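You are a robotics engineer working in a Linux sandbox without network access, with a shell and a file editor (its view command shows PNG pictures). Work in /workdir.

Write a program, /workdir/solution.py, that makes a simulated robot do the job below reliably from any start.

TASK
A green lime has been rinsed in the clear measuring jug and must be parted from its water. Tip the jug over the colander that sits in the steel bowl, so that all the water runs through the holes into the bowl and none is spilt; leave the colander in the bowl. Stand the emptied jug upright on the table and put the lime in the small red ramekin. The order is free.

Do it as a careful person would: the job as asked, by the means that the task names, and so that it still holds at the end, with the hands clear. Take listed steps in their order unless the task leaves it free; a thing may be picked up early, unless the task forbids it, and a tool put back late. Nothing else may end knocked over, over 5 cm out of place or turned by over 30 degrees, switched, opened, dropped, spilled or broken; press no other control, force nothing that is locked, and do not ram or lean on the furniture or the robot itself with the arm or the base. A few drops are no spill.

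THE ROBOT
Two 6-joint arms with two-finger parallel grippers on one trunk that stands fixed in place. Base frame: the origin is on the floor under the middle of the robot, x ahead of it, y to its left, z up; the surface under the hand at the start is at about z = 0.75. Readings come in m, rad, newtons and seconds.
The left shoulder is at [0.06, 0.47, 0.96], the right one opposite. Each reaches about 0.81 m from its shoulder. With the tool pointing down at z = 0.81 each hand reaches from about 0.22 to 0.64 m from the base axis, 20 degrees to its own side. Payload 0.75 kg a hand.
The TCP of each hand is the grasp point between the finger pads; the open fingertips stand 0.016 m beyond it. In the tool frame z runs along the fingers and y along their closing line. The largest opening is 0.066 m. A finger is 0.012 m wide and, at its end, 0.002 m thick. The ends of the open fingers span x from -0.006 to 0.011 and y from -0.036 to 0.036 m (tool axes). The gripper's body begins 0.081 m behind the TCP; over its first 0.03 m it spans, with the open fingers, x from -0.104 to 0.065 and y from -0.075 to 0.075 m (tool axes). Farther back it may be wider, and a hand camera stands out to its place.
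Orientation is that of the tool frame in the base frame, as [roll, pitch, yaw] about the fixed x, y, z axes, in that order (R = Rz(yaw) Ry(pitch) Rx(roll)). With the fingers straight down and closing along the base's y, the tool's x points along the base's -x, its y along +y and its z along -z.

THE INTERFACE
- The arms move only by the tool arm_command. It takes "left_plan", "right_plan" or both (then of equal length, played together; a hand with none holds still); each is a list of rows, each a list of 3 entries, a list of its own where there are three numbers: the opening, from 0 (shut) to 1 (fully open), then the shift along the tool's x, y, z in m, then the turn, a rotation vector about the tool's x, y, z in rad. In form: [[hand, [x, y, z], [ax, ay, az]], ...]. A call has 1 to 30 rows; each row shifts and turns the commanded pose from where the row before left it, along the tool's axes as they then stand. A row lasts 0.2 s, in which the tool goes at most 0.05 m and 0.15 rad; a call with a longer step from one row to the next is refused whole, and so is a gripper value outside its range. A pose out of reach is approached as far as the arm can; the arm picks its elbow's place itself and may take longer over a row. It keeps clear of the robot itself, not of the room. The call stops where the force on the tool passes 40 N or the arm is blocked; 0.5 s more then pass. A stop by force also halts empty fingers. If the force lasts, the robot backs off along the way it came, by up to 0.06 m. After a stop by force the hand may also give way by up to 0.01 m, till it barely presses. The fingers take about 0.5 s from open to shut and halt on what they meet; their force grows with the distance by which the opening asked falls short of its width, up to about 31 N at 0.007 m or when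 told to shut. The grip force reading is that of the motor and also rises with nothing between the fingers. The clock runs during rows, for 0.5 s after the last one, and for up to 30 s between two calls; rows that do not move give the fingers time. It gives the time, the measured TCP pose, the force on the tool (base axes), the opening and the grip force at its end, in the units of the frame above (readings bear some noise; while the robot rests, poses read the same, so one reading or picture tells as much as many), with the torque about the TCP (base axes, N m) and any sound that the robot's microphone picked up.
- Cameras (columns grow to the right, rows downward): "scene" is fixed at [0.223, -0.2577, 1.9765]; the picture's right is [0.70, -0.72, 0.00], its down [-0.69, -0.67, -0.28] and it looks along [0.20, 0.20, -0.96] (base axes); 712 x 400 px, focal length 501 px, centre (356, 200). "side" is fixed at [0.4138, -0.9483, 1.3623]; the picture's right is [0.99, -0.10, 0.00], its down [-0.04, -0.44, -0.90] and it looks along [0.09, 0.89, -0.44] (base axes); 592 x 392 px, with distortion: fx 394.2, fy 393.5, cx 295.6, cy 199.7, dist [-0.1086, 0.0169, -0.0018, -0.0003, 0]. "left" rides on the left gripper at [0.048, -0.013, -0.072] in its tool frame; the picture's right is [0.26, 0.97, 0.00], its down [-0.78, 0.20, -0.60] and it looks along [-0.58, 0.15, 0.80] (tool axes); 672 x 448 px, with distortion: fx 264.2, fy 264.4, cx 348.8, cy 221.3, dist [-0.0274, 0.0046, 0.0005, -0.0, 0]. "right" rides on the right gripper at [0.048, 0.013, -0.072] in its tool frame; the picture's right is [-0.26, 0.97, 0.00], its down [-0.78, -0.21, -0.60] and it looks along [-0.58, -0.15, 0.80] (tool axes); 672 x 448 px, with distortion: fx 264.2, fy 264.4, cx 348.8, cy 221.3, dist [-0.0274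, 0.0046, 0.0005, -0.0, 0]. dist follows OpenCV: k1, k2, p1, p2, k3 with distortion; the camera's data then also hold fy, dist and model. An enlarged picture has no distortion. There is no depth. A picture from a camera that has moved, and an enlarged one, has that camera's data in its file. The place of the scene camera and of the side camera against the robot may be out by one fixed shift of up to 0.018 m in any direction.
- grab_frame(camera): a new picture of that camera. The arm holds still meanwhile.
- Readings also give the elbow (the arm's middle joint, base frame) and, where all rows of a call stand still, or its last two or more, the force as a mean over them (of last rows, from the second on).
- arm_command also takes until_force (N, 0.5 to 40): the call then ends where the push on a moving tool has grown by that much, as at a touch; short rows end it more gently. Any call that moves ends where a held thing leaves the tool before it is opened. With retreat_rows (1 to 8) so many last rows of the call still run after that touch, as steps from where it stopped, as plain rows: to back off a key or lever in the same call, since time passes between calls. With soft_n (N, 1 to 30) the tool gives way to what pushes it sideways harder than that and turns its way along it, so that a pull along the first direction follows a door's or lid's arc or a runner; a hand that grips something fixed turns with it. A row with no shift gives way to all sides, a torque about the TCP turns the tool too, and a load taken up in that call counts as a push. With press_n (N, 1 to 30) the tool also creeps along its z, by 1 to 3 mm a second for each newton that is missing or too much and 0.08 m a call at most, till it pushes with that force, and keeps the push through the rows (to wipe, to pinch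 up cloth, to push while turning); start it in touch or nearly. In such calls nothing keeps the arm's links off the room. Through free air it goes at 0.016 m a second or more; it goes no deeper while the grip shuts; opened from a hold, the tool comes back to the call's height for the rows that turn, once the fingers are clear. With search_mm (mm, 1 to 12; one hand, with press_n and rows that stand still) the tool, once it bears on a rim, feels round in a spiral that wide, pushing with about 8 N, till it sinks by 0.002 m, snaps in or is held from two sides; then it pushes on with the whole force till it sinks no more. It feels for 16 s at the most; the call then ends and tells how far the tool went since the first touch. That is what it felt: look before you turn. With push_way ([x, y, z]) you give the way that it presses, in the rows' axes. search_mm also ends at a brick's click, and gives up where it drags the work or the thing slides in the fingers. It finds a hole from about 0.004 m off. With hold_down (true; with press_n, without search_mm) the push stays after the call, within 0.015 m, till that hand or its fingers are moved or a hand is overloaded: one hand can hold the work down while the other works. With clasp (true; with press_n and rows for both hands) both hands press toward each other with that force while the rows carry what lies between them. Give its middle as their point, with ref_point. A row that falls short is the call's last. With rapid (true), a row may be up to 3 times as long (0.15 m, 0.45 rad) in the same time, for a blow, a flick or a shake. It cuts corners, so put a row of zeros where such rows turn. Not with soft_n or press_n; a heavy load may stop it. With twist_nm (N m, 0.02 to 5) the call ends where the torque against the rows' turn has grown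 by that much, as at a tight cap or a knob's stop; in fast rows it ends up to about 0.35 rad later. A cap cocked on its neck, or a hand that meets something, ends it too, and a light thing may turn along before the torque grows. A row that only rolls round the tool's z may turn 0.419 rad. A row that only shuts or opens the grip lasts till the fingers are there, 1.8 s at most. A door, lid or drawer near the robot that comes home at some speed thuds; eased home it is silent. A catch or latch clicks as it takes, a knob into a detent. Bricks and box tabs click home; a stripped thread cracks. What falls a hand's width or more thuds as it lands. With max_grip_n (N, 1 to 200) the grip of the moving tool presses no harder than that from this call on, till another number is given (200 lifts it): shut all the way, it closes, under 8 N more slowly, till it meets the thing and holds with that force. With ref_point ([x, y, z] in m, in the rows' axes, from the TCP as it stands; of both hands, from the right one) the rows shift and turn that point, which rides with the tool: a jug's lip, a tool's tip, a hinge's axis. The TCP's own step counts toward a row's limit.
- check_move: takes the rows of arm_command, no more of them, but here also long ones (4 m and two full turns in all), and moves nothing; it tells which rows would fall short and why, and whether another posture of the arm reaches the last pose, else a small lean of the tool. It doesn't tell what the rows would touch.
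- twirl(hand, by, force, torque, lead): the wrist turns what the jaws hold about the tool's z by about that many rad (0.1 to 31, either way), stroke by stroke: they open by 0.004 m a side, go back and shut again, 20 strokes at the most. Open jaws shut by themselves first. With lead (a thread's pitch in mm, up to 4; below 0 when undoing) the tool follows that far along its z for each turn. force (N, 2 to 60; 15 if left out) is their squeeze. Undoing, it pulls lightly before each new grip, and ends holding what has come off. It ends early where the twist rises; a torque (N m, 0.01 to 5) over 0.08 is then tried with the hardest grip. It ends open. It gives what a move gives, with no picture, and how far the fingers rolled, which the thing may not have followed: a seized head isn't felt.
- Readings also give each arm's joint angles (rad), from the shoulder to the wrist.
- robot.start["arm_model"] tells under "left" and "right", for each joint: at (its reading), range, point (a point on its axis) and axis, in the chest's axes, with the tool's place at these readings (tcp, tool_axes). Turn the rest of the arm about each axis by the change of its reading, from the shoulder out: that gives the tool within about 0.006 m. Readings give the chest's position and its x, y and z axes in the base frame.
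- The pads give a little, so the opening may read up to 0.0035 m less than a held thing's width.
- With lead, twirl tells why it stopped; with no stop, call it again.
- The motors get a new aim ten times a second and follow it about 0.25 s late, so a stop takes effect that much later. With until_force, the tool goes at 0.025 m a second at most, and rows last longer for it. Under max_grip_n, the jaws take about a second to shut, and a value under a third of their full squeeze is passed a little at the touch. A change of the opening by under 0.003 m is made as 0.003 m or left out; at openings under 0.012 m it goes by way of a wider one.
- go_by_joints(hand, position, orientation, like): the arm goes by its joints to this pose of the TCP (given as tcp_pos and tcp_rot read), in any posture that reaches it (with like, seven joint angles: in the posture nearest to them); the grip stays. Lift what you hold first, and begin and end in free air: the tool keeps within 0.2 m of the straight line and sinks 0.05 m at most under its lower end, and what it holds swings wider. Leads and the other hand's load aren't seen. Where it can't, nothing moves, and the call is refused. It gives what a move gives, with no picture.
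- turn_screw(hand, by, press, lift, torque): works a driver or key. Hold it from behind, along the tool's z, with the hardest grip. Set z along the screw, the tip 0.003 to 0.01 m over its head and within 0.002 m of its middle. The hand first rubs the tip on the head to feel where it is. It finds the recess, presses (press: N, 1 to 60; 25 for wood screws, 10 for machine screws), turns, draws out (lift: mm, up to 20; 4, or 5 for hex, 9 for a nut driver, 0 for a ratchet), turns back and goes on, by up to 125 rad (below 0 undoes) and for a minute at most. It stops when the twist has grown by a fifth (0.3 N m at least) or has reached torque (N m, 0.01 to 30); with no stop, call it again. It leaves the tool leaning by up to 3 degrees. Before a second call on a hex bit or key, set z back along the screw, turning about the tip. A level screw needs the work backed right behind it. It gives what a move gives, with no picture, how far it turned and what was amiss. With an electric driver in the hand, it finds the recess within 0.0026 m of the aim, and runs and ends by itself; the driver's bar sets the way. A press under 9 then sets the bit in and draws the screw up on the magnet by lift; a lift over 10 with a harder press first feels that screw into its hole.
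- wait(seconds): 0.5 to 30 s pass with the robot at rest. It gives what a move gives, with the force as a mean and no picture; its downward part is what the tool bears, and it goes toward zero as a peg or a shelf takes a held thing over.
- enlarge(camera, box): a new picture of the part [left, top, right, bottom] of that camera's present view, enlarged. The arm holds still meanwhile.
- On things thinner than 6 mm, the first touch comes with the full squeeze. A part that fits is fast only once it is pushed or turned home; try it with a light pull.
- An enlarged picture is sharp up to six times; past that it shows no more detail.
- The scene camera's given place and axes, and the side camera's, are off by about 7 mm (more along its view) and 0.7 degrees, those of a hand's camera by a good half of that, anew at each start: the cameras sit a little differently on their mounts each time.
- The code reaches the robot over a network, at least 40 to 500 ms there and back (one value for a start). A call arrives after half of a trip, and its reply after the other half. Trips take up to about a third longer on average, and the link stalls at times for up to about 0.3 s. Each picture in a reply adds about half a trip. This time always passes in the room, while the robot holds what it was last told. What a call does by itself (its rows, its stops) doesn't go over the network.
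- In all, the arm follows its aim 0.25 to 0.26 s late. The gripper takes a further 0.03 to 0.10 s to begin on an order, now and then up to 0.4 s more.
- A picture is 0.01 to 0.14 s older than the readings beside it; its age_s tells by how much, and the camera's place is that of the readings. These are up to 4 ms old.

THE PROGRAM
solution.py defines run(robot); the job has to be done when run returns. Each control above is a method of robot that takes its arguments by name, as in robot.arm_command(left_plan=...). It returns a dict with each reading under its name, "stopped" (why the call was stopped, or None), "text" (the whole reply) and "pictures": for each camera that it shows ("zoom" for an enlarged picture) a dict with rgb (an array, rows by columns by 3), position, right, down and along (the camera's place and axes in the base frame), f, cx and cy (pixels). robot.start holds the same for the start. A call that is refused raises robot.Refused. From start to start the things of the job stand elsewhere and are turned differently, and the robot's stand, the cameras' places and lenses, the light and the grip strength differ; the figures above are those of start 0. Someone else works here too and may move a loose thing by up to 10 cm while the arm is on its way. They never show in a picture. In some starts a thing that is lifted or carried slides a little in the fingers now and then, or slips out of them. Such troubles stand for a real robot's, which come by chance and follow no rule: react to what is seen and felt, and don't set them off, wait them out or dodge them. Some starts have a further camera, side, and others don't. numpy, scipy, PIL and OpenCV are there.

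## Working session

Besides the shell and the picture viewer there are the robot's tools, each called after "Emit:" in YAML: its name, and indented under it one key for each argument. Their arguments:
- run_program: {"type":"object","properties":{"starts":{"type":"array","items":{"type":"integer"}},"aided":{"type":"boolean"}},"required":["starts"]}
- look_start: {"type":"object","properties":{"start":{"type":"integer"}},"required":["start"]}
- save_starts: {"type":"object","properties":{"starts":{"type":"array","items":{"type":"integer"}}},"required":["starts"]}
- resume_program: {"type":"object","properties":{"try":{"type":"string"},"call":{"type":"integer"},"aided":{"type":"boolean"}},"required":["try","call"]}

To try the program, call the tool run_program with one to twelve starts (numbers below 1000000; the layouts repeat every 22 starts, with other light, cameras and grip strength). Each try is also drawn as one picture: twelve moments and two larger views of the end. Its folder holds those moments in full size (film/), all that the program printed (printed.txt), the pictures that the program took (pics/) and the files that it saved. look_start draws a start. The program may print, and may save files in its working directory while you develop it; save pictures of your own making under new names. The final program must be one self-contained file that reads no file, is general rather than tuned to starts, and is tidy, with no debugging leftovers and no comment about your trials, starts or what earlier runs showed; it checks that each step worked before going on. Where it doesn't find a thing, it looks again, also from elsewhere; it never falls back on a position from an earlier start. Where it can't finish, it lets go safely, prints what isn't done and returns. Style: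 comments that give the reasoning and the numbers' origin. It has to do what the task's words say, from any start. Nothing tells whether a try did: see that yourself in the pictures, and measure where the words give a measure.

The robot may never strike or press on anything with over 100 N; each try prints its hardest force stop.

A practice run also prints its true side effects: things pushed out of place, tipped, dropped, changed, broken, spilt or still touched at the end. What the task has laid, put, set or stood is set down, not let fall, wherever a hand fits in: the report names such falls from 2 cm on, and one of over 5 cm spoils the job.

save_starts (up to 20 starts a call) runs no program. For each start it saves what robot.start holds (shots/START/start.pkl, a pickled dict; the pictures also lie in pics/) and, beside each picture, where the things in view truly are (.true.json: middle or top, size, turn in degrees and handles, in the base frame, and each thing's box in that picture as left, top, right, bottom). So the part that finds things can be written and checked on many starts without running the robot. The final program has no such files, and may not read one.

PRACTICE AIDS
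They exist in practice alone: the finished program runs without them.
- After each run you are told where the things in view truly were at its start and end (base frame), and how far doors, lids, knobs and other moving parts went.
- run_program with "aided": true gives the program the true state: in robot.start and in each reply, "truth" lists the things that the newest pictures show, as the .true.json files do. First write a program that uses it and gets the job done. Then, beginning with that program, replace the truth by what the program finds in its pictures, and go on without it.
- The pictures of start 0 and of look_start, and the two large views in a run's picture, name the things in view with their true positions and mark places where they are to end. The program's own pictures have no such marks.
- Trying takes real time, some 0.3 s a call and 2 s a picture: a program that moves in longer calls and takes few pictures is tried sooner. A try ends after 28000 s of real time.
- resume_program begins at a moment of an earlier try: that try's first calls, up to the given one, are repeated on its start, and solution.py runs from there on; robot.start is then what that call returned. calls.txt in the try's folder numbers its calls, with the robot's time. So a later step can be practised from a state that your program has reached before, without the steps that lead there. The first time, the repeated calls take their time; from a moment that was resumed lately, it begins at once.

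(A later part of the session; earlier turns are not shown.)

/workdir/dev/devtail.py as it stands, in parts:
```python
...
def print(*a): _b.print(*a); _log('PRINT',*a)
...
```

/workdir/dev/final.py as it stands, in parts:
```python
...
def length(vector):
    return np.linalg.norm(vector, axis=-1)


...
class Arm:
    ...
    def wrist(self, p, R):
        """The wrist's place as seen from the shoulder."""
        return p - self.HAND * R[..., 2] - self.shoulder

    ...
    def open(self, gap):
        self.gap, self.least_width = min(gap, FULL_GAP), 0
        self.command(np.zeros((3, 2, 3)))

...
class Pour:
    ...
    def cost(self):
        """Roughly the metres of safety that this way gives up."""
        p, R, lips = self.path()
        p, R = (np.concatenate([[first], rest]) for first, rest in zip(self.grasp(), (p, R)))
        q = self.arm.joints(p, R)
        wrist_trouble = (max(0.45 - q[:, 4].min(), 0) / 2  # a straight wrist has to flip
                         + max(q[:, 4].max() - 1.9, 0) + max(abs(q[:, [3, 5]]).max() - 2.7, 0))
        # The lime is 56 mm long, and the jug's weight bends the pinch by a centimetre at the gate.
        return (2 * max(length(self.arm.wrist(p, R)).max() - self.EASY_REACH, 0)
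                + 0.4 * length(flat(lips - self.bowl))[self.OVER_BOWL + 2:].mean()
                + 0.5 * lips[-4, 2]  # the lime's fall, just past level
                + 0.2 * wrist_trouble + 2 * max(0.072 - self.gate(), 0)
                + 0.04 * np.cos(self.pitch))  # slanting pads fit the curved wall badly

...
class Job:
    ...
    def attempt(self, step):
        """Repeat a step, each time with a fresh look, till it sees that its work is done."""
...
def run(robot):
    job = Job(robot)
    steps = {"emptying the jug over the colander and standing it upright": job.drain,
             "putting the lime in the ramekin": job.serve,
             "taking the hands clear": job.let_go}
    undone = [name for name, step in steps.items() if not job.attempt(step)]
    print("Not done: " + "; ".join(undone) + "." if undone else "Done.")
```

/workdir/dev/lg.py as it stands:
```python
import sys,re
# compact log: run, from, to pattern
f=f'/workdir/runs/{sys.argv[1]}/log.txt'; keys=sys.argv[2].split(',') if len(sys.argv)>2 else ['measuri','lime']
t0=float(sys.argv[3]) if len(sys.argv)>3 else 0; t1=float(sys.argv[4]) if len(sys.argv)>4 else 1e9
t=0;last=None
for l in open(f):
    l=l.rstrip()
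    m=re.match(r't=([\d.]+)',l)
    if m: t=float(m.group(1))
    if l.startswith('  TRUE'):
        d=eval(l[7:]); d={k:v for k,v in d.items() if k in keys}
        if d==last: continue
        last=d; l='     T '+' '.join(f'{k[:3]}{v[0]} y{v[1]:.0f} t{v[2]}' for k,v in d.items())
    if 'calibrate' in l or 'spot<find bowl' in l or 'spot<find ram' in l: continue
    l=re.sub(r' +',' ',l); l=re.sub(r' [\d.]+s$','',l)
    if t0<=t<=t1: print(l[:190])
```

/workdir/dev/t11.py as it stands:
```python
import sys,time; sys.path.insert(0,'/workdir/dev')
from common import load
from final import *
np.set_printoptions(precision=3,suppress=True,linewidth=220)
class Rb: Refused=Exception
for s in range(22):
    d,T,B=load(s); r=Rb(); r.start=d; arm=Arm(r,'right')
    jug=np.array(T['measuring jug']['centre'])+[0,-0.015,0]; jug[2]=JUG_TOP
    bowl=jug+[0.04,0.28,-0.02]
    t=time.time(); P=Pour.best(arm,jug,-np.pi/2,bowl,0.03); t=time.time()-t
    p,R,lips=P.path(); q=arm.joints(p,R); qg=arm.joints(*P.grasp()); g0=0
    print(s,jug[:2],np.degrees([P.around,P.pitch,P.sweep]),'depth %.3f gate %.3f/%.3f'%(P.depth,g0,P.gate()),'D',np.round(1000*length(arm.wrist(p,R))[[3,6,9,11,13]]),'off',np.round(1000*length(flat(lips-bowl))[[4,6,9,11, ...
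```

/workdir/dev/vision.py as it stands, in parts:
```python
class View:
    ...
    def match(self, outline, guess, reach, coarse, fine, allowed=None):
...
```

```bash
cd /workdir; python - <<'E'
s=open('dev/final.py').read()
def rep(a,b):
    global s
    assert s.count(a)==1,(s.count(a),a)
    s=s.replace(a,b)
rep("max(length(self.arm.wrist(p, R)).max() - self.EASY_REACH, 0)","max(length(self.arm.wrist(p, R)).max() - self.EASY_REACH - 0.01, 0)")
open('dev/final.py','w').write(s)
E
python dev/t11.py | cut -c1-130;  cat dev/final.py dev/devtail.py > solution.py
```

```text
0 [ 0.38  -0.193] [ 40.  65. 125.] depth 0.030 gate 0.000/0.073 D [560. 560. 539. 517. 523.] off [47. 18. 20. 20. 20.] z [950. 912
1 [ 0.38  -0.198] [ 40.  65. 125.] depth 0.030 gate 0.000/0.073 D [560. 560. 535. 512. 519.] off [43. 17. 20. 20. 20.] z [950. 912
2 [ 0.384 -0.25 ] [ 40.  65. 110.] depth 0.030 gate 0.000/0.073 D [560. 547. 522. 507. 522.] off [21. 20. 20. 20. 20.] z [950. 912
3 [ 0.38  -0.342] [56. 65. 80.] depth 0.030 gate 0.000/0.070 D [523. 514. 512. 507. 528.] off [20. 20. 20. 20. 20.] z [950. 912. 9
4 [ 0.38  -0.204] [ 40.  65. 125.] depth 0.030 gate 0.000/0.073 D [560. 560. 530. 508. 514.] off [38. 17. 20. 20. 20.] z [950. 912
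5 [ 0.467 -0.25 ] [ 40.  65. 125.] depth 0.030 gate 0.000/0.073 D [560. 560. 547. 524. 530.] off [54. 22. 20. 20. 20.] z [950. 912
6 [ 0.482 -0.2  ] [ 56.  60. 125.] depth 0.030 gate 0.000/0.071 D [560. 560. 560. 550. 551.] off [66. 39. 18. 20. 20.] z [950. 912
7 [ 0.38  -0.125] [ 56.  65. 125.] depth 0.030 gate 0.000/0.070 D [560. 560. 560. 560. 560.] off [75. 52. 25. 19. 18.] z [950. 912
8 [ 0.43  -0.267] [ 48.  65. 110.] depth 0.030 gate 0.000/0.072 D [560. 554. 530. 513. 526.] off [23. 20. 20. 20. 20.] z [950. 912
9 [ 0.38  -0.131] [ 48.  65. 125.] depth 0.030 gate 0.000/0.072 D [560. 560. 560. 560. 560.] off [75. 54. 24. 19. 18.] z [950. 912
10 [ 0.431 -0.3  ] [48. 65. 95.] depth 0.030 gate 0.000/0.072 D [560. 553. 541. 531. 551.] off [21. 20. 20. 20. 20.] z [950. 912. 
11 [ 0.541 -0.2  ] [ 56.  55. 125.] depth 0.030 gate 0.000/0.072 D [560. 572. 560. 560. 560.] off [75. 55. 41. 20. 21.] z [950. 91
12 [ 0.38 -0.34] [56. 65. 80.] depth 0.030 gate 0.000/0.070 D [524. 515. 513. 508. 529.] off [20. 20. 20. 20. 20.] z [950. 912. 91
13 [ 0.43 -0.24] [ 48.  65. 125.] depth 0.030 gate 0.000/0.072 D [560. 560. 525. 501. 506.] off [29. 20. 20. 20. 20.] z [950. 912.
14 [ 0.366 -0.25 ] [ 40.  65. 110.] depth 0.030 gate 0.000/0.073 D [560. 537. 512. 497. 512.] off [19. 20. 20. 20. 20.] z [950. 91
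15 [ 0.43  -0.176] [ 48.  65. 125.] depth 0.030 gate 0.000/0.072 D [560. 560. 560. 551. 556.] off [75. 44. 19. 20. 20.] z [950. 91
16 [ 0.344 -0.2  ] [ 40.  65. 125.] depth 0.030 gate 0.000/0.073 D [560. 553. 515. 492. 498.] off [25. 20. 20. 20. 20.] z [950. 91
17 [ 0.38  -0.179] [ 40.  65. 125.] depth 0.030 gate 0.000/0.073 D [560. 560. 551. 528. 534.] off [58. 25. 20. 20. 20.] z [950. 91
18 [ 0.38  -0.282] [48. 65. 95.] depth 0.030 gate 0.000/0.072 D [560. 534. 522. 513. 533.] off [20. 20. 20. 20. 20.] z [950. 912. 
19 [ 0.478 -0.25 ] [ 48.  65. 125.] depth 0.030 gate 0.000/0.072 D [560. 560. 548. 524. 529.] off [50. 22. 20. 20. 20.] z [950. 91
20 [ 0.43  -0.335] [48. 65. 95.] depth 0.030 gate 0.000/0.072 D [553. 527. 515. 506. 526.] off [20. 20. 20. 20. 20.] z [950. 912. 
21 [ 0.377 -0.35 ] [56. 65. 80.] depth 0.030 gate 0.000/0.070 D [515. 506. 504. 499. 521.] off [20. 20. 20. 20. 20.] z [950. 912. 
```

Emit:
run_program:
  starts: [54,59,60,61,62,63,64,66,73,75,77,81]
  aided: true

```text
start 54: the program ran to its end; ended at 156 s after 101 calls; force stops 0; side effects: none; picture: runs/027_start54/film.png
truly, at the start (base frame, m): measuring jug middle [0.431, -0.285, 0.822], turned 90.0 degrees; steel mixing bowl middle [0.471, -0.02, 0.812], turned 90.0 degrees; side table top top [0.67, -0.02, 0.75], turned 90.0 degrees; lime middle [0.431, -0.3, 0.777], turned 90.0 degrees; ramekin middle [0.491, 0.294, 0.773], turned -54.0 degrees; colander middle [0.471, -0.02, 0.824], turned 90.0 degrees
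truly, at the end (base frame, m): measuring jug middle [0.431, -0.277, 0.822], turned 95.0 degrees; steel mixing bowl middle [0.471, -0.02, 0.812], turned 90.0 degrees; side table top top [0.67, -0.02, 0.75], turned 90.0 degrees; lime middle [0.491, 0.294, 0.779], turned -58.0 degrees; ramekin middle [0.491, 0.292, 0.773], turned -55.0 degrees
Done.

start 59: the program ran to its end; ended at 143 s after 100 calls; force stops 0; side effects: none; picture: runs/027_start59/film.png
truly, at the start (base frame, m): measuring jug middle [0.43, -0.161, 0.822], turned 90.0 degrees; steel mixing bowl middle [0.47, 0.104, 0.812], turned 90.0 degrees; side table top top [0.57, -0.02, 0.75], turned 90.0 degrees; lime middle [0.43, -0.176, 0.777], turned 90.0 degrees; ramekin middle [0.31, 0.38, 0.773], turned 53.0 degrees; colander middle [0.47, 0.104, 0.824], turned 90.0 degrees
truly, at the end (base frame, m): measuring jug middle [0.432, -0.143, 0.822], turned 101.0 degrees; steel mixing bowl middle [0.47, 0.104, 0.812], turned 90.0 degrees; side table top top [0.57, -0.02, 0.75], turned 90.0 degrees; lime middle [0.305, 0.377, 0.781], turned -9.0 degrees; ramekin middle [0.308, 0.378, 0.773], turned 54.0 degrees
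Done.

start 60: the program ran to its end; ended at 142 s after 100 calls; force stops 0; side effects: none; picture: runs/027_start60/film.png
truly, at the start (base frame, m): measuring jug middle [0.344, -0.185, 0.822], turned 90.0 degrees; steel mixing bowl middle [0.384, 0.08, 0.812], turned 90.0 degrees; side table top top [0.52, 0.08, 0.75], turned 90.0 degrees; lime middle [0.344, -0.2, 0.777], turned 90.0 degrees; ramekin middle [0.407, 0.403, 0.773], turned 79.0 degrees; colander middle [0.384, 0.08, 0.824], turned 90.0 degrees
truly, at the end (base frame, m): measuring jug middle [0.344, -0.171, 0.822], turned 97.0 degrees; steel mixing bowl middle [0.384, 0.08, 0.812], turned 90.0 degrees; side table top top [0.52, 0.08, 0.75], turned 90.0 degrees; lime middle [0.401, 0.4, 0.779], turned 178.0 degrees; ramekin middle [0.407, 0.403, 0.773], turned 79.0 degrees
Done.

start 61: the program ran to its end; ended at 190 s after 126 calls; force stops 0; side effects: none; picture: runs/027_start61/film.png
truly, at the start (base frame, m): measuring jug middle [0.38, -0.164, 0.822], turned 90.0 degrees; steel mixing bowl middle [0.42, 0.101, 0.812], turned 90.0 degrees; lime middle [0.38, -0.179, 0.777], turned 90.0 degrees; ramekin middle [0.412, 0.393, 0.773], turned -14.0 degrees; colander middle [0.42, 0.101, 0.824], turned 90.0 degrees
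truly, at the end (base frame, m): measuring jug middle [0.396, -0.157, 0.822], turned 110.0 degrees; steel mixing bowl middle [0.42, 0.101, 0.812], turned 90.0 degrees; side table top top [0.52, 0.03, 0.75], turned 90.0 degrees; lime middle [0.412, 0.394, 0.781], turned 173.0 degrees; ramekin middle [0.412, 0.393, 0.773], turned -14.0 degrees
Setback: the jug has slid too far down the fingers.
Done.

start 62: the program ran to its end; ended at 144 s after 100 calls; force stops 0; side effects: none; picture: runs/027_start62/film.png
truly, at the start (base frame, m): measuring jug middle [0.38, -0.267, 0.822], turned 90.0 degrees; steel mixing bowl middle [0.42, -0.002, 0.812], turned 90.0 degrees; lime middle [0.38, -0.282, 0.777], turned 90.0 degrees; ramekin middle [0.312, 0.375, 0.773], turned 177.0 degrees; colander middle [0.42, -0.002, 0.824], turned 90.0 degrees
truly, at the end (base frame, m): measuring jug middle [0.395, -0.281, 0.822], turned 68.0 degrees; steel mixing bowl middle [0.421, -0.001, 0.812], turned 88.0 degrees; lime middle [0.315, 0.379, 0.782], turned -28.0 degrees; ramekin middle [0.313, 0.376, 0.773], turned 177.0 degrees
Done.

start 63: the program ran to its end; ended at 146 s after 100 calls; force stops 0; side effects: none; picture: runs/027_start63/film.png
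truly, at the start (base frame, m): measuring jug middle [0.478, -0.235, 0.822], turned 90.0 degrees; steel mixing bowl middle [0.518, 0.03, 0.812], turned 90.0 degrees; side table top top [0.52, 0.03, 0.75], turned 90.0 degrees; lime middle [0.478, -0.25, 0.777], turned 90.0 degrees; ramekin middle [0.55, 0.352, 0.773], turned -103.0 degrees; colander middle [0.518, 0.03, 0.824], turned 90.0 degrees
truly, at the end (base frame, m): measuring jug middle [0.484, -0.226, 0.822], turned 101.0 degrees; steel mixing bowl middle [0.518, 0.03, 0.812], turned 90.0 degrees; side table top top [0.52, 0.03, 0.75], turned 90.0 degrees; lime middle [0.541, 0.355, 0.781], turned -35.0 degrees; ramekin middle [0.55, 0.352, 0.773], turned -103.0 degrees
Done.

start 64: the program ran to its end; ended at 142 s after 100 calls; force stops 0; side effects: none; picture: runs/027_start64/film.png
truly, at the start (base frame, m): measuring jug middle [0.43, -0.32, 0.822], turned 90.0 degrees; steel mixing bowl middle [0.47, -0.055, 0.812], turned 90.0 degrees; side table top top [0.57, 0.03, 0.75], turned 90.0 degrees; lime middle [0.43, -0.335, 0.777], turned 90.0 degrees; ramekin middle [0.357, 0.206, 0.773], turned -143.0 degrees; colander middle [0.47, -0.055, 0.824], turned 90.0 degrees
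truly, at the end (base frame, m): measuring jug middle [0.441, -0.313, 0.822], turned 92.0 degrees; steel mixing bowl middle [0.47, -0.055, 0.812], turned 90.0 degrees; side table top top [0.57, 0.03, 0.75], turned 90.0 degrees; lime middle [0.348, 0.208, 0.783], turned -2.0 degrees; ramekin middle [0.357, 0.206, 0.773], turned -143.0 degrees
Done.

start 66: the program ran to its end; ended at 135 s after 104 calls; force stops 0; side effects: none; picture: runs/027_start66/film.png
truly, at the start (base frame, m): measuring jug middle [0.38, -0.178, 0.822], turned 90.0 degrees; steel mixing bowl middle [0.42, 0.087, 0.812], turned 90.0 degrees; side table top top [0.52, 0.03, 0.75], turned 90.0 degrees; lime middle [0.38, -0.193, 0.777], turned 90.0 degrees; ramekin middle [0.467, 0.321, 0.773], turned -117.0 degrees; colander middle [0.42, 0.087, 0.824], turned 90.0 degrees
truly, at the end (base frame, m): measuring jug middle [0.385, -0.165, 0.822], turned 98.0 degrees; steel mixing bowl middle [0.424, 0.085, 0.812], turned 88.0 degrees; side table top top [0.52, 0.03, 0.75], turned 90.0 degrees; lime middle [0.463, 0.319, 0.78], turned -29.0 degrees; ramekin middle [0.467, 0.323, 0.773], turned -116.0 degrees
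Done.

start 73: the program ran to its end; ended at 155 s after 126 calls; force stops 0; side effects: none; picture: runs/027_start73/film.png
truly, at the start (base frame, m): measuring jug middle [0.38, -0.11, 0.822], turned 90.0 degrees; steel mixing bowl middle [0.42, 0.155, 0.812], turned 90.0 degrees; side table top top [0.52, 0.03, 0.75], turned 90.0 degrees; lime middle [0.38, -0.125, 0.777], turned 90.0 degrees; ramekin middle [0.481, 0.408, 0.773], turned -165.0 degrees; colander middle [0.42, 0.155, 0.824], turned 90.0 degrees
truly, at the end (base frame, m): measuring jug middle [0.315, -0.067, 0.822], turned 109.0 degrees; steel mixing bowl middle [0.42, 0.155, 0.812], turned 90.0 degrees; side table top top [0.52, 0.03, 0.75], turned 90.0 degrees; lime middle [0.478, 0.407, 0.782], turned -19.0 degrees; ramekin middle [0.479, 0.408, 0.773], turned -163.0 degrees
Setback: the right hand lost what it held.
Done.

start 75: the program ran to its end; ended at 129 s after 100 calls; force stops 0; side effects: none; picture: runs/027_start75/film.png
truly, at the start (base frame, m): measuring jug middle [0.38, -0.116, 0.822], turned 90.0 degrees; steel mixing bowl middle [0.42, 0.149, 0.812], turned 90.0 degrees; side table top top [0.52, 0.03, 0.75], turned 90.0 degrees; lime middle [0.38, -0.131, 0.777], turned 90.0 degrees; ramekin middle [0.437, 0.379, 0.773], turned 24.0 degrees; colander middle [0.42, 0.149, 0.824], turned 90.0 degrees
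truly, at the end (base frame, m): measuring jug middle [0.377, -0.114, 0.822], turned 86.0 degrees; steel mixing bowl middle [0.42, 0.149, 0.812], turned 90.0 degrees; side table top top [0.52, 0.03, 0.75], turned 90.0 degrees; lime middle [0.44, 0.374, 0.779], turned 116.0 degrees; ramekin middle [0.437, 0.379, 0.773], turned 24.0 degrees
Done.

start 77: the program ran to its end; ended at 135 s after 101 calls; force stops 0; side effects: none; picture: runs/027_start77/film.png
truly, at the start (base frame, m): measuring jug middle [0.541, -0.185, 0.822], turned 90.0 degrees; steel mixing bowl middle [0.581, 0.08, 0.812], turned 90.0 degrees; side table top top [0.52, 0.08, 0.75], turned 90.0 degrees; lime middle [0.541, -0.2, 0.777], turned 90.0 degrees; ramekin middle [0.606, 0.326, 0.773], turned 148.0 degrees
truly, at the end (base frame, m): measuring jug middle [0.538, -0.193, 0.822], turned 85.0 degrees; steel mixing bowl middle [0.581, 0.08, 0.812], turned 90.0 degrees; side table top top [0.52, 0.08, 0.75], turned 90.0 degrees; lime middle [0.599, 0.331, 0.779], turned 4.0 degrees; ramekin middle [0.607, 0.327, 0.773], turned 149.0 degrees
Done.

start 81: the program ran to its end; ended at 186 s after 129 calls; force stops 0; side effects: none; picture: runs/027_start81/film.png
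truly, at the start (base frame, m): measuring jug middle [0.43, -0.161, 0.822], turned 90.0 degrees; steel mixing bowl middle [0.47, 0.104, 0.812], turned 90.0 degrees; side table top top [0.57, -0.02, 0.75], turned 90.0 degrees; lime middle [0.43, -0.176, 0.777], turned 90.0 degrees; ramekin middle [0.31, 0.38, 0.773], turned 53.0 degrees; colander middle [0.47, 0.104, 0.824], turned 90.0 degrees
truly, at the end (base frame, m): measuring jug middle [0.365, -0.069, 0.822], turned 120.0 degrees; steel mixing bowl middle [0.47, 0.104, 0.812], turned 90.0 degrees; side table top top [0.57, -0.02, 0.75], turned 90.0 degrees; lime middle [0.307, 0.378, 0.781], turned 172.0 degrees; ramekin middle [0.308, 0.38, 0.773], turned 55.0 degrees
Setback: the right hand lost what it held.
Done.
```

```bash
cd /workdir; for s in 73 81 61; do python dev/lg.py 027_start$s measuri 24 62 | cut -c1-170 | grep -v "spot<find\|lime_near" | grep -B22 -A3 -m1 "PRINT Setback"; echo; done
```

```text
t=24.6 r take_jug<drain p=[ 0.3226 -0.116 0.9144] e=[ 1.2 0.3 -1. ] [-0.4 0.2 -0.4] sag=[2. 2. 1.] D=0.382 F=14 w=0.066
t=26.0 r take_jug<drain p=[ 0.3402 -0.0942 0.859 ] e=[-1.7 -0.8 0. ] [-0.1 -0. 0.1] sag=[2. 2. 1.] D=0.391 F=16 w=0.066
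 T mea[0.378, -0.11, 0.823] y90 t1
 GRIP right 0.0 0.006 32.9
 T mea[0.38, -0.107, 0.831] y94 t5
t=28.9 r take_jug<drain p=[ 0.3394 -0.0957 0.8695] e=[-0.9 0.7 8.2] [ 0.9 -0.9 0.5] sag=[1. 3. 8.] D=0.395 F=16 w=0.0047
 DEPTH v11 0.030 -> 0.027 true 0.034 score 0.45 gate 0.072 [ 56. 65. 125.]
 T mea[0.38, -0.106, 0.856] y94 t6
t=30.3 r take_jug<drain p=[ 0.3383 -0.0947 0.8941] e=[ 0.2 -0.3 2.2] [ 0.1 -0.3 0.4] sag=[ 1. 2. 10.] D=0.400 F=15 w=0.0047
 T mea[0.38, -0.106, 0.857] y94 t6
 DEPTH v12 0.027 -> 0.027 true 0.036 score 0.43 gate 0.072 [ 56. 65. 125.]
 T mea[0.379, -0.105, 0.877] y94 t6
t=31.6 r take_jug<drain p=[ 0.3373 -0.0944 0.9146] e=[ 1.2 -0.6 0.4] [-0.3 -0. -0.2] sag=[ 2. 2. 10.] D=0.406 F=15 w=0.0047
 DEPTH v13 0.027 -> 0.027 true 0.035 score 0.46 gate 0.072 [ 56. 65. 125.]
 T mea[0.382, -0.106, 0.895] y94 t6
t=33.0 r take_jug<drain p=[ 0.3392 -0.0948 0.9324] e=[-0.7 -0.2 1.3] [-0. 0.4 0. ] sag=[ 2. 2. 11.] D=0.413 F=15 w=0.0047
 DEPTH v14 0.027 -> 0.027 true 0.036 score 0.40 gate 0.072 [ 56. 65. 125.]
 T mea[0.32, -0.076, 0.822] y101 t0
 STOPPED stopped in row 3 (right hand): the held thing left the tool; the commanded pose is now the measured one
PRINT Setback: the right hand lost what it held.
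t=38.8 r park<clear p=[ 0.2909 -0.5194 1.1296] e=[-0.9 -0.6 -9.6] [-1.5 1.3 -0.4] sag=[1. 1. 3.] D=0.430 F=10 w=0.066
t=45.9 r look_down<plan_pour p=[0.3091 0.055 0.9653] e=[-3.9 1.7 0.5] [ 1.4 -0.2 0.2] sag=[-2. 3. 4.] D=0.514 F=22 w=0.066
 FIT v21 plan_pour<drain bowl_outline [0.431 0.149 0.861] score 0.40 err [ 11. -6. -14.]

t=25.9 r take_jug<drain p=[ 0.3612 -0.1569 0.9451] e=[ 2. -0.4 0.7] [ 0.3 0.2 -0.6] sag=[1. 1. 3.] D=0.389 F=16 w=0.0661
t=27.0 r take_jug<drain p=[ 0.3715 -0.147 0.9188] e=[ 0.3 -1. -0.2] [-0.4 0. 0.2] sag=[ 1. -0. 3.] D=0.390 F=14 w=0.0661
t=28.6 r take_jug<drain p=[ 0.3885 -0.1298 0.8649] e=[ 0.3 0.6 -0.7] [-0.3 0.2 0.3] sag=[ 1. -0. 3.] D=0.399 F=13 w=0.0661
 T mea[0.425, -0.157, 0.823] y88 t0
 GRIP right 0.0 0.0062 22.1
 T mea[0.421, -0.158, 0.829] y89 t4
t=31.9 r take_jug<drain p=[ 0.3874 -0.1306 0.8749] e=[1.4 1.4 7.4] [ 0.5 -0.7 0.4] sag=[2. 1. 9.] D=0.403 F=15 w=0.0059
 DEPTH v11 0.030 -> 0.027 true 0.027 score 0.65 gate 0.074 [ 48. 65. 125.]
 T mea[0.423, -0.156, 0.853] y89 t4
t=33.5 r take_jug<drain p=[ 0.3883 -0.1298 0.899 ] e=[0.5 0.6 1.4] [-0.1 -0.3 0.2] sag=[ 3. 2. 10.] D=0.408 F=14 w=0.0059
 DEPTH v12 0.027 -> 0.027 true 0.027 score 0.65 gate 0.074 [ 48. 65. 125.]
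 T mea[0.424, -0.157, 0.872] y89 t4
t=35.2 r take_jug<drain p=[ 0.3891 -0.1302 0.9181] e=[-0.3 1. 0.4] [ 0.1 0. -0. ] sag=[ 3. 2. 10.] D=0.414 F=16 w=0.0059
 DEPTH v13 0.027 -> 0.027 true 0.027 score 0.66 gate 0.074 [ 48. 65. 125.]
 T mea[0.425, -0.155, 0.89] y89 t4
t=36.9 r take_jug<drain p=[ 0.3893 -0.1281 0.9357] e=[-0.5 -1.1 0.9] [ 0.2 -0.1 -0. ] sag=[ 2. 1. 11.] D=0.420 F=14 w=0.0059
 DEPTH v14 0.027 -> 0.027 true 0.027 score 0.65 gate 0.074 [ 48. 65. 125.]
 T mea[0.425, -0.155, 0.91] y89 t4
t=38.6 r take_jug<drain p=[ 0.3894 -0.1278 0.9555] e=[-0.6 -1.4 -0.8] [ 0. -0.1 -0.1] sag=[ 2. 0. 10.] D=0.427 F=14 w=0.0059
 DEPTH v15 0.027 -> 0.027 true 0.027 score 0.66 gate 0.074 [ 48. 65. 125.]
 T mea[0.365, -0.098, 0.822] y96 t0
 STOPPED stopped in row 3 (right hand): the held thing left the tool; the commanded pose is now the measured one
PRINT Setback: the right hand lost what it held.
t=44.6 r park<clear p=[ 0.2887 -0.5198 1.1289] e=[ 1.3 -0.2 -8.9] [-1.8 1.6 -0.2] sag=[3. 0. 3.] D=0.430 F=11 w=0.0658
t=53.0 r look_down<plan_pour p=[0.3748 0.0222 0.9888] e=[-4.5 -0.9 -0.5] [1.2 0. 0.2] sag=[-1. -1. 3.] D=0.557 F=24 w=0.0658
 FIT v22 plan_pour<drain bowl_outline [0.466 0.112 0.879] score 0.39 err [-4. 8. 4.]

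t=24.2 r take_jug<drain p=[ 0.3375 -0.1512 0.9713] e=[4. 4.9 1.3] [ 0.3 -0.5 -0.2] sag=[1. 3. 2.] D=0.440 F=7 w=0.0661
 FIT v10 measure_jug<take_jug jug_outline [ 0.3925 -0.1755 0.898 ] score 0.48 err [13. 3. 3.]
 FIT v10 measure_jug<take_jug rim_outline [ 0.3895 -0.1725 0.8965 -1.575 ] score 0.58 err [10. 6. 2.]
t=26.5 r take_jug<drain p=[ 0.3224 -0.1525 0.9477] e=[ 1.4 -0.5 -0.4] [0.3 0.2 0.2] sag=[2. 3. 2.] D=0.370 F=15 w=0.0661
t=27.7 r take_jug<drain p=[ 0.331 -0.1435 0.9173] e=[ 2.6 -1.4 2.8] [ 0.1 -0. -0. ] sag=[4. 2. 4.] D=0.370 F=6 w=0.0661
t=29.3 r take_jug<drain p=[ 0.3542 -0.1268 0.867 ] e=[-1.2 -1.9 -1.2] [-0.2 -0. -0.2] sag=[4. 2. 4.] D=0.377 F=14 w=0.0661
 T mea[0.386, -0.171, 0.823] y91 t0
 GRIP right 0.0 0.0055 33.2
 T mea[0.387, -0.167, 0.829] y95 t7
t=32.6 r take_jug<drain p=[ 0.3555 -0.1274 0.8794] e=[-2.5 -1.3 4.3] [ 0.3 -0.5 0.2] sag=[2. 1. 7.] D=0.382 F=14 w=0.0041
 DEPTH v11 0.030 -> 0.025 true 0.023 score 0.70 gate 0.077 [ 40. 65. 125.]
 T mea[0.386, -0.167, 0.827] y95 t5
t=34.4 r take_jug<drain p=[ 0.3541 -0.1283 0.9052] e=[-1.1 -0.4 -3.6] [-0.5 0.4 -0.2] sag=[1. 1. 4.] D=0.387 F=4 w=0.0032
 DEPTH v12 0.025 -> -0.000 true -0.005 score 0.40 gate 0.098 [ 40. 65. 125.]
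PRINT Setback: the jug has slid too far down the fingers.
 T mea[0.386, -0.166, 0.826] y95 t4
t=36.0 r stand_jug<clear p=[ 0.3524 -0.127 0.9028] e=[ 0.6 -1.7 -7.2] [-0.8 0.7 -0.7] sag=[1. 1. 4.] D=0.385 F=10 w=0.0032
 T mea[0.384, -0.165, 0.822] y95 t0
```

View /workdir/runs/027_start81/film.png

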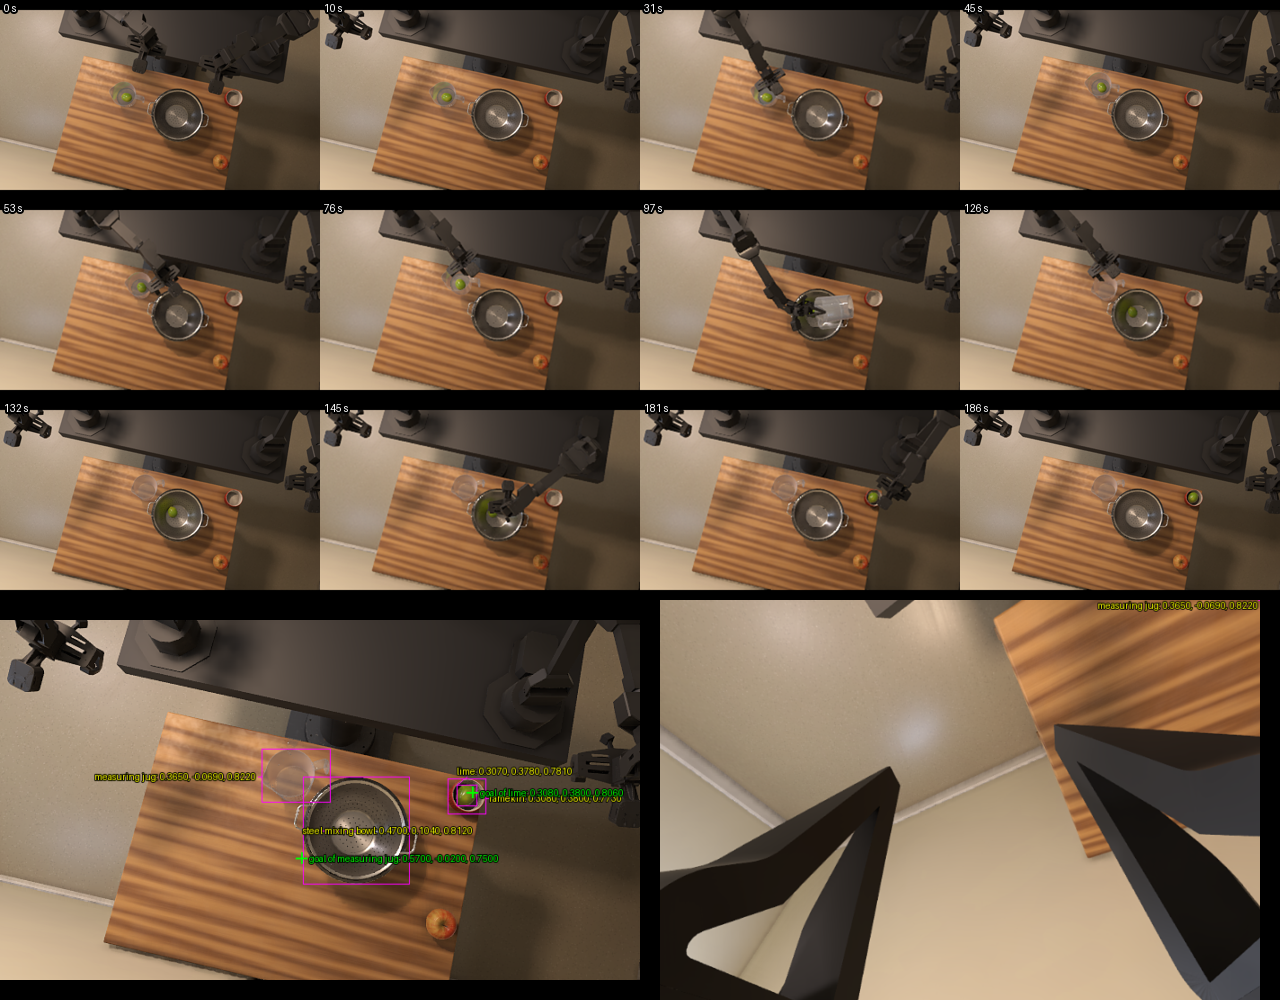

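```bash
cd /workdir; python dev/lg.py 026_start56 lime,ramekin 110 202 | cut -c1-170 | grep -v "spot<find\|lime_near" | head -40; python - <<'E'
import glob,re
# any thing that jumped between consecutive truths
for f in sorted(glob.glob('/workdir/runs/0[12]*/log.txt')):
    last={}
    t=0
    for l in open(f):
        m=re.match(r't=([\d.]+)',l)
        if m: t=float(m.group(1))
        if l.startswith('  TRUE'):
            try: d=eval(l[7:])
            except Exception: continue
            for k in('ramekin','colande'):
                if k in d:
                    c=d[k][0]
                    if k in last and ((c[0]-last[k][0])**2+(c[1]-last[k][1])**2)**.5>0.03: print(f.split('/')[-2],t,k,last[k],c)
                    last[k]=c
E
```

```text
t=113.6 l _swing<look_down p=[0.3329 0.0083 0.977 ] e=[-0.9 -2.2 11.2] [-1.5 -0.2 -0.1] sag=[-1. -1. 9.] D=0.517 F=20 w=0.066
 FIT v34 take_lime<serve lime_outline [ 0.456 -0.083 0.807] score 0.50 err [-7. -5. -1.]
 PLAN body 0.017 fingers -0.001 D 0.594 lean 28 roll -84 pref 0.009
t=118.2 l _swing<take_lime p=[ 0.4375 -0.0284 0.9496] e=[1.2 0.5 1.2] [-0.5 -0.1 0.3] sag=[ 0. -1. 10.] D=0.564 F=28 w=0.066
t=120.0 l take_lime<serve p=[ 0.4491 -0.0497 0.8782] e=[-2.1 -5.1 2.6] [-0.1 -0.3 -0.4] sag=[-1. -5. 12.] D=0.574 F=28 w=0.066
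 FIT v35 look_closely<take_lime lime_outline [ 0.4598 -0.0747 0.807 0.75 ] score 0.41 err [-3. 3. -1.]
 PLAN body 0.018 fingers -0.001 D 0.589 lean 28 roll -84 pref 0.009
t=122.1 l take_lime<serve p=[ 0.454 -0.0557 0.8555] e=[-0.5 -0.5 0.3] [-0.2 -0.1 0.2] sag=[-2. -5. 12.] D=0.576 F=29 w=0.066
 FIT v36 look_closely<take_lime lime_outline [ 0.4609 -0.0751 0.807 0.75 ] score 0.39 err [-2. 3. -1.]
t=124.2 l grip_lime<take_lime p=[ 0.4561 -0.0633 0.8357] e=[ 1. -0.9 0.1] [ 0.1 -0.1 0.1] sag=[-1. -6. 12.] D=0.582 F=29 w=0.066
t=125.7 l grip_lime<take_lime p=[ 0.4618 -0.0751 0.8136] e=[-1.7 1.3 -2.8] [0.6 0.4 0.1] sag=[-1. -6. 12.] D=0.590 F=36 w=0.066
 T lim[0.463, -0.079, 0.808] y-147 t60 ram[0.388, 0.352, 0.773] y150 t0
 GRIP left 0.0 0.0435 13.4
 FIT v37 held_lime<grip_lime lime_outline [-0.002 0. 0.01 0. ] score 0.31
 T lim[0.443, -0.027, 0.948] y-147 t61 ram[0.388, 0.352, 0.773] y150 t0
t=131.8 l take_lime<serve p=[ 0.441 -0.0231 0.951 ] e=[0.8 6.4 9. ] [-0.4 -0.1 -0.3] sag=[-0. -1. 19.] D=0.560 F=30 w=0.0435
 PLAN body 0.112 fingers 0.026 D 0.326 lean 0 roll -0 pref 0.000
 T lim[0.468, 0.337, 0.982] y-177 t85 ram[0.388, 0.352, 0.773] y150 t0
t=137.5 l _swing<place_lime p=[0.4655 0.3377 0.9867] e=[ 0.1 1.6 -13.9] [1.3 0.1 0.1] sag=[-0. 0. 8.] D=0.448 F=18 w=0.0435
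DROP at [0.4655 0.3377 0.9867]
 T lim[0.472, 0.327, 0.772] y179 t111 ram[0.388, 0.352, 0.773] y150 t0
 HEARD thud
 GRIP left 0.066 0.066 0.0
 T lim[0.473, 0.327, 0.772] y179 t111 ram[0.388, 0.352, 0.773] y150 t0
PRINT Setback: dropped on purpose.
t=144.8 l _swing<park p=[0.2903 0.523 1.1304] e=[ -0.3 -3. -10.4] [0.9 0.8 0.1] sag=[-1. -2. -0.] D=0.430 F=15 w=0.066
 FIT v43 take_lime<serve lime_outline [0.448 0.3385 0.776 0.25 ] score 0.69 err [-25. 12. 4.]
t=152.0 l _swing<look_down p=[0.375 0.3157 1.0176] e=[ 1.5 -0.3 2.1] [-0.4 -0.8 -0. ] sag=[ 1. -2. 1.] D=0.437 F=15 w=0.066
 FIT v44 take_lime<serve lime_outline [0.463 0.3175 0.776 ] score 0.72 err [-10. -10. 4.]
 PLAN body 0.054 fingers 0.014 D 0.432 lean 0 roll -30 pref 0.000
t=155.4 l _swing<take_lime p=[0.4637 0.3178 0.9192] e=[ 0.3 -0.1 0.8] [-0.1 -0.4 0.4] sag=[ 1. -2. 2.] D=0.460 F=12 w=0.066
 T lim[0.473, 0.327, 0.772] y179 t111 ram[0.374, 0.345, 0.773] y150 t0
t=157.1 l take_lime<serve p=[0.4615 0.3186 0.8475] e=[ 2.5 -0.9 2.5] [ 0. 0. -0.] sag=[ 3. -3. 4.] D=0.441 F=8 w=0.066
 T lim[0.473, 0.327, 0.772] y179 t111 ram[0.334, 0.325, 0.773] y151 t0
 FIT v45 look_closely<take_lime lime_outline [0.469 0.325 0.7768 0.25 ] score 0.63 err [-4. -2. 5.]
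 PLAN body 0.054 fingers 0.014 D 0.435 lean 0 roll -30 pref 0.000
 T lim[0.473, 0.327, 0.772] y179 t111 ram[0.3, 0.308, 0.773] y149 t0
t=159.2 l take_lime<serve p=[0.4664 0.3253 0.8226] e=[ 3.6 -0.1 3.2] [-0.2 -0.4 -0. ] sag=[ 6. -3. 7.] D=0.440 F=10 w=0.066
 FIT v46 look_closely<take_lime lime_outline [0.4698 0.3265 0.7756 0.25 ] score 0.63 err [-3. -1. 4.]
t=161.3 l grip_lime<take_lime p=[0.4693 0.3269 0.8043] e=[ 1.4 -0.2 0.3] [-0.2 -0.6 -0.4] sag=[ 7. -3. 7.] D=0.437 F=12 w=0.066
020_start42 144.0 ramekin [0.36, 0.207, 0.941] [0.29, 0.527, 1.099]
020_start42 162.4 ramekin [0.287, 0.528, 1.099] [0.249, 0.352, 1.106]
020_start42 164.9 ramekin [0.249, 0.352, 1.106] [0.248, 0.091, 1.1]
020_start42 168.5 ramekin [0.248, 0.09, 1.1] [0.285, 0.525, 1.1]
020_start42 190.9 ramekin [0.284, 0.526, 1.098] [0.251, 0.35, 1.103]
020_start42 193.5 ramekin [0.251, 0.35, 1.103] [0.25, 0.09, 1.1]
020_start42 197.5 ramekin [0.25, 0.09, 1.1] [0.285, 0.527, 1.1]
020_start42 219.2 ramekin [0.283, 0.528, 1.1] [0.252, 0.351, 1.103]
020_start42 221.7 ramekin [0.252, 0.351, 1.103] [0.248, 0.091, 1.099]
020_start42 225.8 ramekin [0.248, 0.091, 1.099] [0.285, 0.527, 1.099]
020_start42 247.6 ramekin [0.283, 0.527, 1.098] [0.25, 0.35, 1.103]
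020_start42 250.3 ramekin [0.249, 0.35, 1.103] [0.25, 0.092, 1.098]
020_start42 254.0 ramekin [0.25, 0.092, 1.098] [0.286, 0.529, 1.103]
020_start42 275.6 ramekin [0.285, 0.529, 1.102] [0.252, 0.352, 1.103]
020_start42 278.2 ramekin [0.252, 0.352, 1.103] [0.249, 0.092, 1.097]
020_start42 282.2 ramekin [0.249, 0.092, 1.097] [0.284, 0.528, 1.1]
020_start42 304.7 ramekin [0.283, 0.528, 1.099] [0.251, 0.353, 1.104]
020_start42 307.2 ramekin [0.251, 0.353, 1.103] [0.251, 0.092, 1.098]
020_start42 311.4 ramekin [0.251, 0.092, 1.098] [0.285, 0.529, 1.099]
020_start42 333.4 ramekin [0.283, 0.529, 1.098] [0.251, 0.352, 1.101]
020_start42 335.9 ramekin [0.251, 0.352, 1.101] [0.251, 0.09, 1.096]
020_start42 340.0 ramekin [0.251, 0.09, 1.096] [0.284, 0.532, 1.099]
026_start47 221.6 colande [0.414, -0.086, 0.841] [0.41, -0.118, 0.832]
026_start56 157.1 ramekin [0.374, 0.345, 0.773] [0.334, 0.325, 0.773]
026_start56 157.1 ramekin [0.334, 0.325, 0.773] [0.3, 0.308, 0.773]
```

```bash
cd /workdir; python - <<'E'
s=open('dev/final.py').read()
def rep(a,b):
    global s
    assert s.count(a)==1,(s.count(a),a)
    s=s.replace(a,b)
rep('''    steps = {"emptying the jug over the colander and standing it upright": job.drain,
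             "putting the lime in the ramekin": job.serve,
             "taking the hands clear": job.let_go}
    undone = [name for name, step in steps.items() if not job.attempt(step)]
''','''    undone = []
    if not job.attempt(job.drain):
        undone.append("emptying the jug over the colander and standing it upright")
    if not (job.tipped and job.attempt(job.serve)):  # till then, the lime is in the jug
        undone.append("putting the lime in the ramekin")
    if not job.attempt(job.let_go):
        undone.append("taking the hands clear")
''')
open('dev/final.py','w').write(s)
E
awk 'length>100{print FILENAME": "FNR": "length}' dev/final.py; python -m pyflakes dev/final.py 2>&1 | head; sed -n 690,735p dev/final.py; sed -n 915,1060p dev/final.py
```

```text
dev/final.py: 565: 101
python3.13: No module named pyflakes
            np.outer(depths, up), 0.001)
        if scores.max() > 0.3:
            self.depth = depths[np.argmax(scores)]


def plan_reach(arm, target, held, gap, obstacles, preference, near=None):
    """The pose that brings the tool's point `held` to the target with the most room to spare.

    The hand is nearly as wide as the colander and the arm is short, so all leans and rolls are
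    tried. preference gives a further cost for each rotation; near keeps within 0.3 rad of one.
    """
    towards = heading(target - arm.shoulder)
    leans = np.vstack([np.zeros(3)] + [lean * circle(16) @ rotation(towards * Z).T
                                       for lean in np.radians(np.arange(7, 43, 7))])
    upright = [aim(towards + roll, np.pi / 2) for roll in np.radians(np.arange(-165, 166, 15))]
    R = (rotation(leans)[:, None] @ np.array(upright)).reshape(-1, 3, 3)
    p = target - R @ held
    q, stretch = arm.joints(p, R), length(arm.wrist(p, R))
    # Within the joints' ranges by a margin, and away from the straight wrist.
    possible = ((stretch < arm.REACH) & (q[:, 1] < -0.18) & (abs(q[:, 3]) < 2)
                & (q[:, 4] > 0.35) & (q[:, 4] < 2) & (abs(q[:, 5]) < 2.85))
    if near is not None:
        possible &= length(rotation_vector(R @ near.T)) < 0.3
    if not possible.any():
        raise Setback(f"the {arm.side} hand cannot reach there")
    p, R, q, stretch = p[possible], R[possible], q[possible], stretch[possible]

    def room(points):
        """The least clearance of these points of the tool on the way down, for each pose."""
        points = np.hstack([arm.above(p, R, height)[:, None] + points @ R.transpose(0, 2, 1)
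                            for height in (0, 0.025, 0.05, 0.08, 0.11)])
        return points, np.min([clearance(points, *obstacle) for obstacle in obstacles], (0, 2))

    body, body_room = room(hand_points(arm.sign))
    fingers, finger_room = room(np.vstack([finger_points(gap, side) for side in (-1, 1)]))
    body_room = np.minimum(body_room, body[..., 2].min(1) - 0.82)  # above small things on the table
    # The robot keeps off its own platform, which ends at x = 0.18 and z = 0.835.
    refused = (np.hstack([body, fingers])[..., ::2] < [0.19, 0.845]).all(2).any(1)
    cost = (refused + np.maximum(0.02 - body_room, 0) + 2 * np.maximum(0.006 - body_room, 0)
            + 1.5 * np.maximum(0.005 - finger_room, 0) + 0.2 * np.maximum(stretch - 0.56, 0)
            + 0.001 * abs(q[:, 5]) + preference(R))
    return p[np.argmin(cost)], R[np.argmin(cost)]


def lean(R):
    return np.arccos(np.clip(-R[:, 2, 2], -1, 1))
            pour.measure_depth()
        p, R = pour.grasp()
        for height in (0.045, 0.03):
            if arm.goal[0][2] > p[2] + height:
                arm.go(p + height * Z, R, step=0.025)
        # Friction hides the jug's weight in the force reading. But in small steps the free arm
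        # keeps within 2 mm of its goal, so a lag of 5 mm means that the table bears the jug.
        for height in np.arange(arm.goal[0][2] - p[2] - 0.006, -0.04, -0.006):
            arm.go(p + height * Z, R, learn=False)
            if arm.error()[2] < -0.005:
                break
        arm.goal = arm.pose()[0], R
        arm.open(0.025)  # the jug settles on its foot while the fingers still guard it
        arm.open(FULL_GAP)
        arm.rise()

    # The lime

    def serve(self):
        """True if the lime lies in the ramekin; else put it there."""
        bowl, ramekin = self.survey()
        if not self.left.holding():
            if lime_near(ramekin.view, ramekin.place, LIME_ON_TABLE + 0.004, 0.025):
                return True
            self.take_lime(bowl, ramekin)
        self.place_lime(bowl.place, ramekin.place)
        return False

    @staticmethod
    def lime_in_colander(bowl):
        return lime_near(bowl.view, bowl.place, LIME_IN_COLANDER, 0.08)

    def take_lime(self, bowl, ramekin):
        arm = self.left
        lime, view = self.lime_in_colander(bowl) or self.find(LIME, self.keep_off)
        yaw = view.fit(lime_outline, [*lime, 0], [0.004, 0.004, 0, 1.5], 0.002, 0.001,
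                       lever=0.008)[0][3]
        others = [(bowl.place - flat(lime), BOWL_SECTION),
                  (ramekin.place - flat(lime), RAMEKIN_SECTION)]
        height = lime[2]
        if 0.08 < length(flat(lime - bowl.place)) < 0.18:  # the colander's handles reach to 0.15
            raise Setback("the lime lies too close to the bowl for the hand")

        def across_the_lime(R):
            """Its long axis nearly fills the open fingers."""
            along = R[:, :, 1] @ rotation(yaw * Z) @ X
            span = 2 * np.hypot(LIME_RADII[1], 0.018 * along)
            return 2 * (span - 2 * LIME_RADII[1]) + 0.01 * lean(R)

        def plan(near=None):
            """The other things keep their places around the lime, wherever the hand sees it."""
            obstacles = [(place + lime - height * Z, section) for place, section in others]
            return plan_reach(arm, lime, PADS, FULL_GAP, obstacles, across_the_lime, near)

        def look_closely(guess):
            """Its mirror image in the steel can make it seem larger, and so 2 cm nearer. The pull
            towards the guess, which has the known height, prevents that."""
            return measure(arm.look(), "lime", lime_outline, [*guess, yaw],
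                           [0.024, 0.024, 0.018, 0], 0.003, 0.001, 0.18, pull=0.03)[:3]

        lime = from_afar = measure(self.look_down(arm, lime), "lime", lime_outline, lime,
                                   [0.12, 0.12, 0], 0.005, 0.0025, 0.25)
        p, R = plan()
        arm.swing(arm.above(p, R, 0.14), R)
        arm.go(arm.above(p, R, 0.07), R)
        lime = look_closely(from_afar)
        p, R = plan(near=R)
        arm.go(arm.above(p, R, 0.045), R)
        lime = look_closely((lime + from_afar) / 2)
        self.bowl = others[0][0] + lime - height * Z
        self.grip_lime(lime - R @ PADS, R)
        arm.rise()

    def grip_lime(self, p, R):
        """Friction may stop the hand short, and the lime may roll as the fingers close. Held by
        the pads' edge it would work loose, so the hand then moves by the error and grips anew."""
        arm = self.left
        arm.go(arm.above(p, R, 0.025), R)
        for _ in range(3):
            arm.go(p, R, step=0.015, learn=False)
            self.pick = p, R
            arm.close(0.03, max_grip_n=15)  # it reads 40 mm or more; 15 N hold it without a bruise
            error = arm.held_lime(arm.look()) - PADS
            if length(error) < 0.009:  # the pads are 12 to 17 mm wide and end 12 mm further on
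                return
            arm.open(FULL_GAP)
            p = p + R @ error
        raise Setback("the lime does not sit on the pads")

    def place_lime(self, bowl_seen, ramekin):
        arm = self.left
        gap = arm.width() + 0.006  # the pads give by up to 3.5 mm; the rest frees the lime

        def sink(held):
            """How far below the rim the lime's middle goes. The wedge-shaped fingers must have room
            to open, with 3 mm to spare; from there, the lime has 7 to 16 mm left to the bottom."""
            tips = (RAMEKIN_INSIDE - gap / 2 - 0.002) / 0.45 - 0.003
            return np.clip(tips - (0.016 - held[2]), -0.001, 0.008) * Z

        def plan(held, bowl, near=None):
            return plan_reach(arm, ramekin - sink(held), held, gap, [(bowl, BOWL_SECTION)],
                              lambda R: 0.04 * lean(R), near)

        R = plan(PADS, bowl_seen)[1]
        arm.swing(*arm.viewpoint(ramekin, R, 0.24, 0.4, across=-0.5))  # beside the held lime
        view = arm.look()
        ramekin = measure(view, "ramekin", ramekin_outline, ramekin, [0.12, 0.12, 0],
                          0.004, 0.002, 0.25)
        ramekin = measure(view, "ramekin", ramekin_outline, ramekin, [0.016, 0.016, 0.02],
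                          0.002, 0.001, 0.3)
        p, R = plan(arm.held_lime(view), self.bowl, near=R)
        for height in (0.11, 0.05):
            arm.go(arm.above(p, R, height), R)
            view = arm.look()
            ramekin = measure(view, "ramekin", ramekin_outline, ramekin, [0.02, 0.02, 0.012],
                              0.002, 0.001, 0.3)
            held = arm.held_lime(view)  # it may slide on the way
            p = ramekin - sink(held) - R @ held
        arm.go(arm.above(p, R, 0.025), R)
        arm.go(p, R, step=0.015, learn=False)
        # The fingers open on as they rise. Where the rim stops them, they give way before the next
        # step: wedged in it, they would lift the ramekin.
        for height, wider in ((0.008, 0), (0.016, 0.005), (0.024, 0.01)):
            arm.open(gap + wider)
            if arm.width() < arm.gap - 0.001:
                arm.open(arm.width() - 0.003)
            arm.go(arm.above(p, R, height), R, learn=False)
        arm.rise()


def run(robot):
    job = Job(robot)
    undone = []
    if not job.attempt(job.drain):
        undone.append("emptying the jug over the colander and standing it upright")
    if not (job.tipped and job.attempt(job.serve)):  # till then, the lime is in the jug
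        undone.append("putting the lime in the ramekin")
    if not job.attempt(job.let_go):
        undone.append("taking the hands clear")
    print("Not done: " + "; ".join(undone) + "." if undone else "Done.")
```

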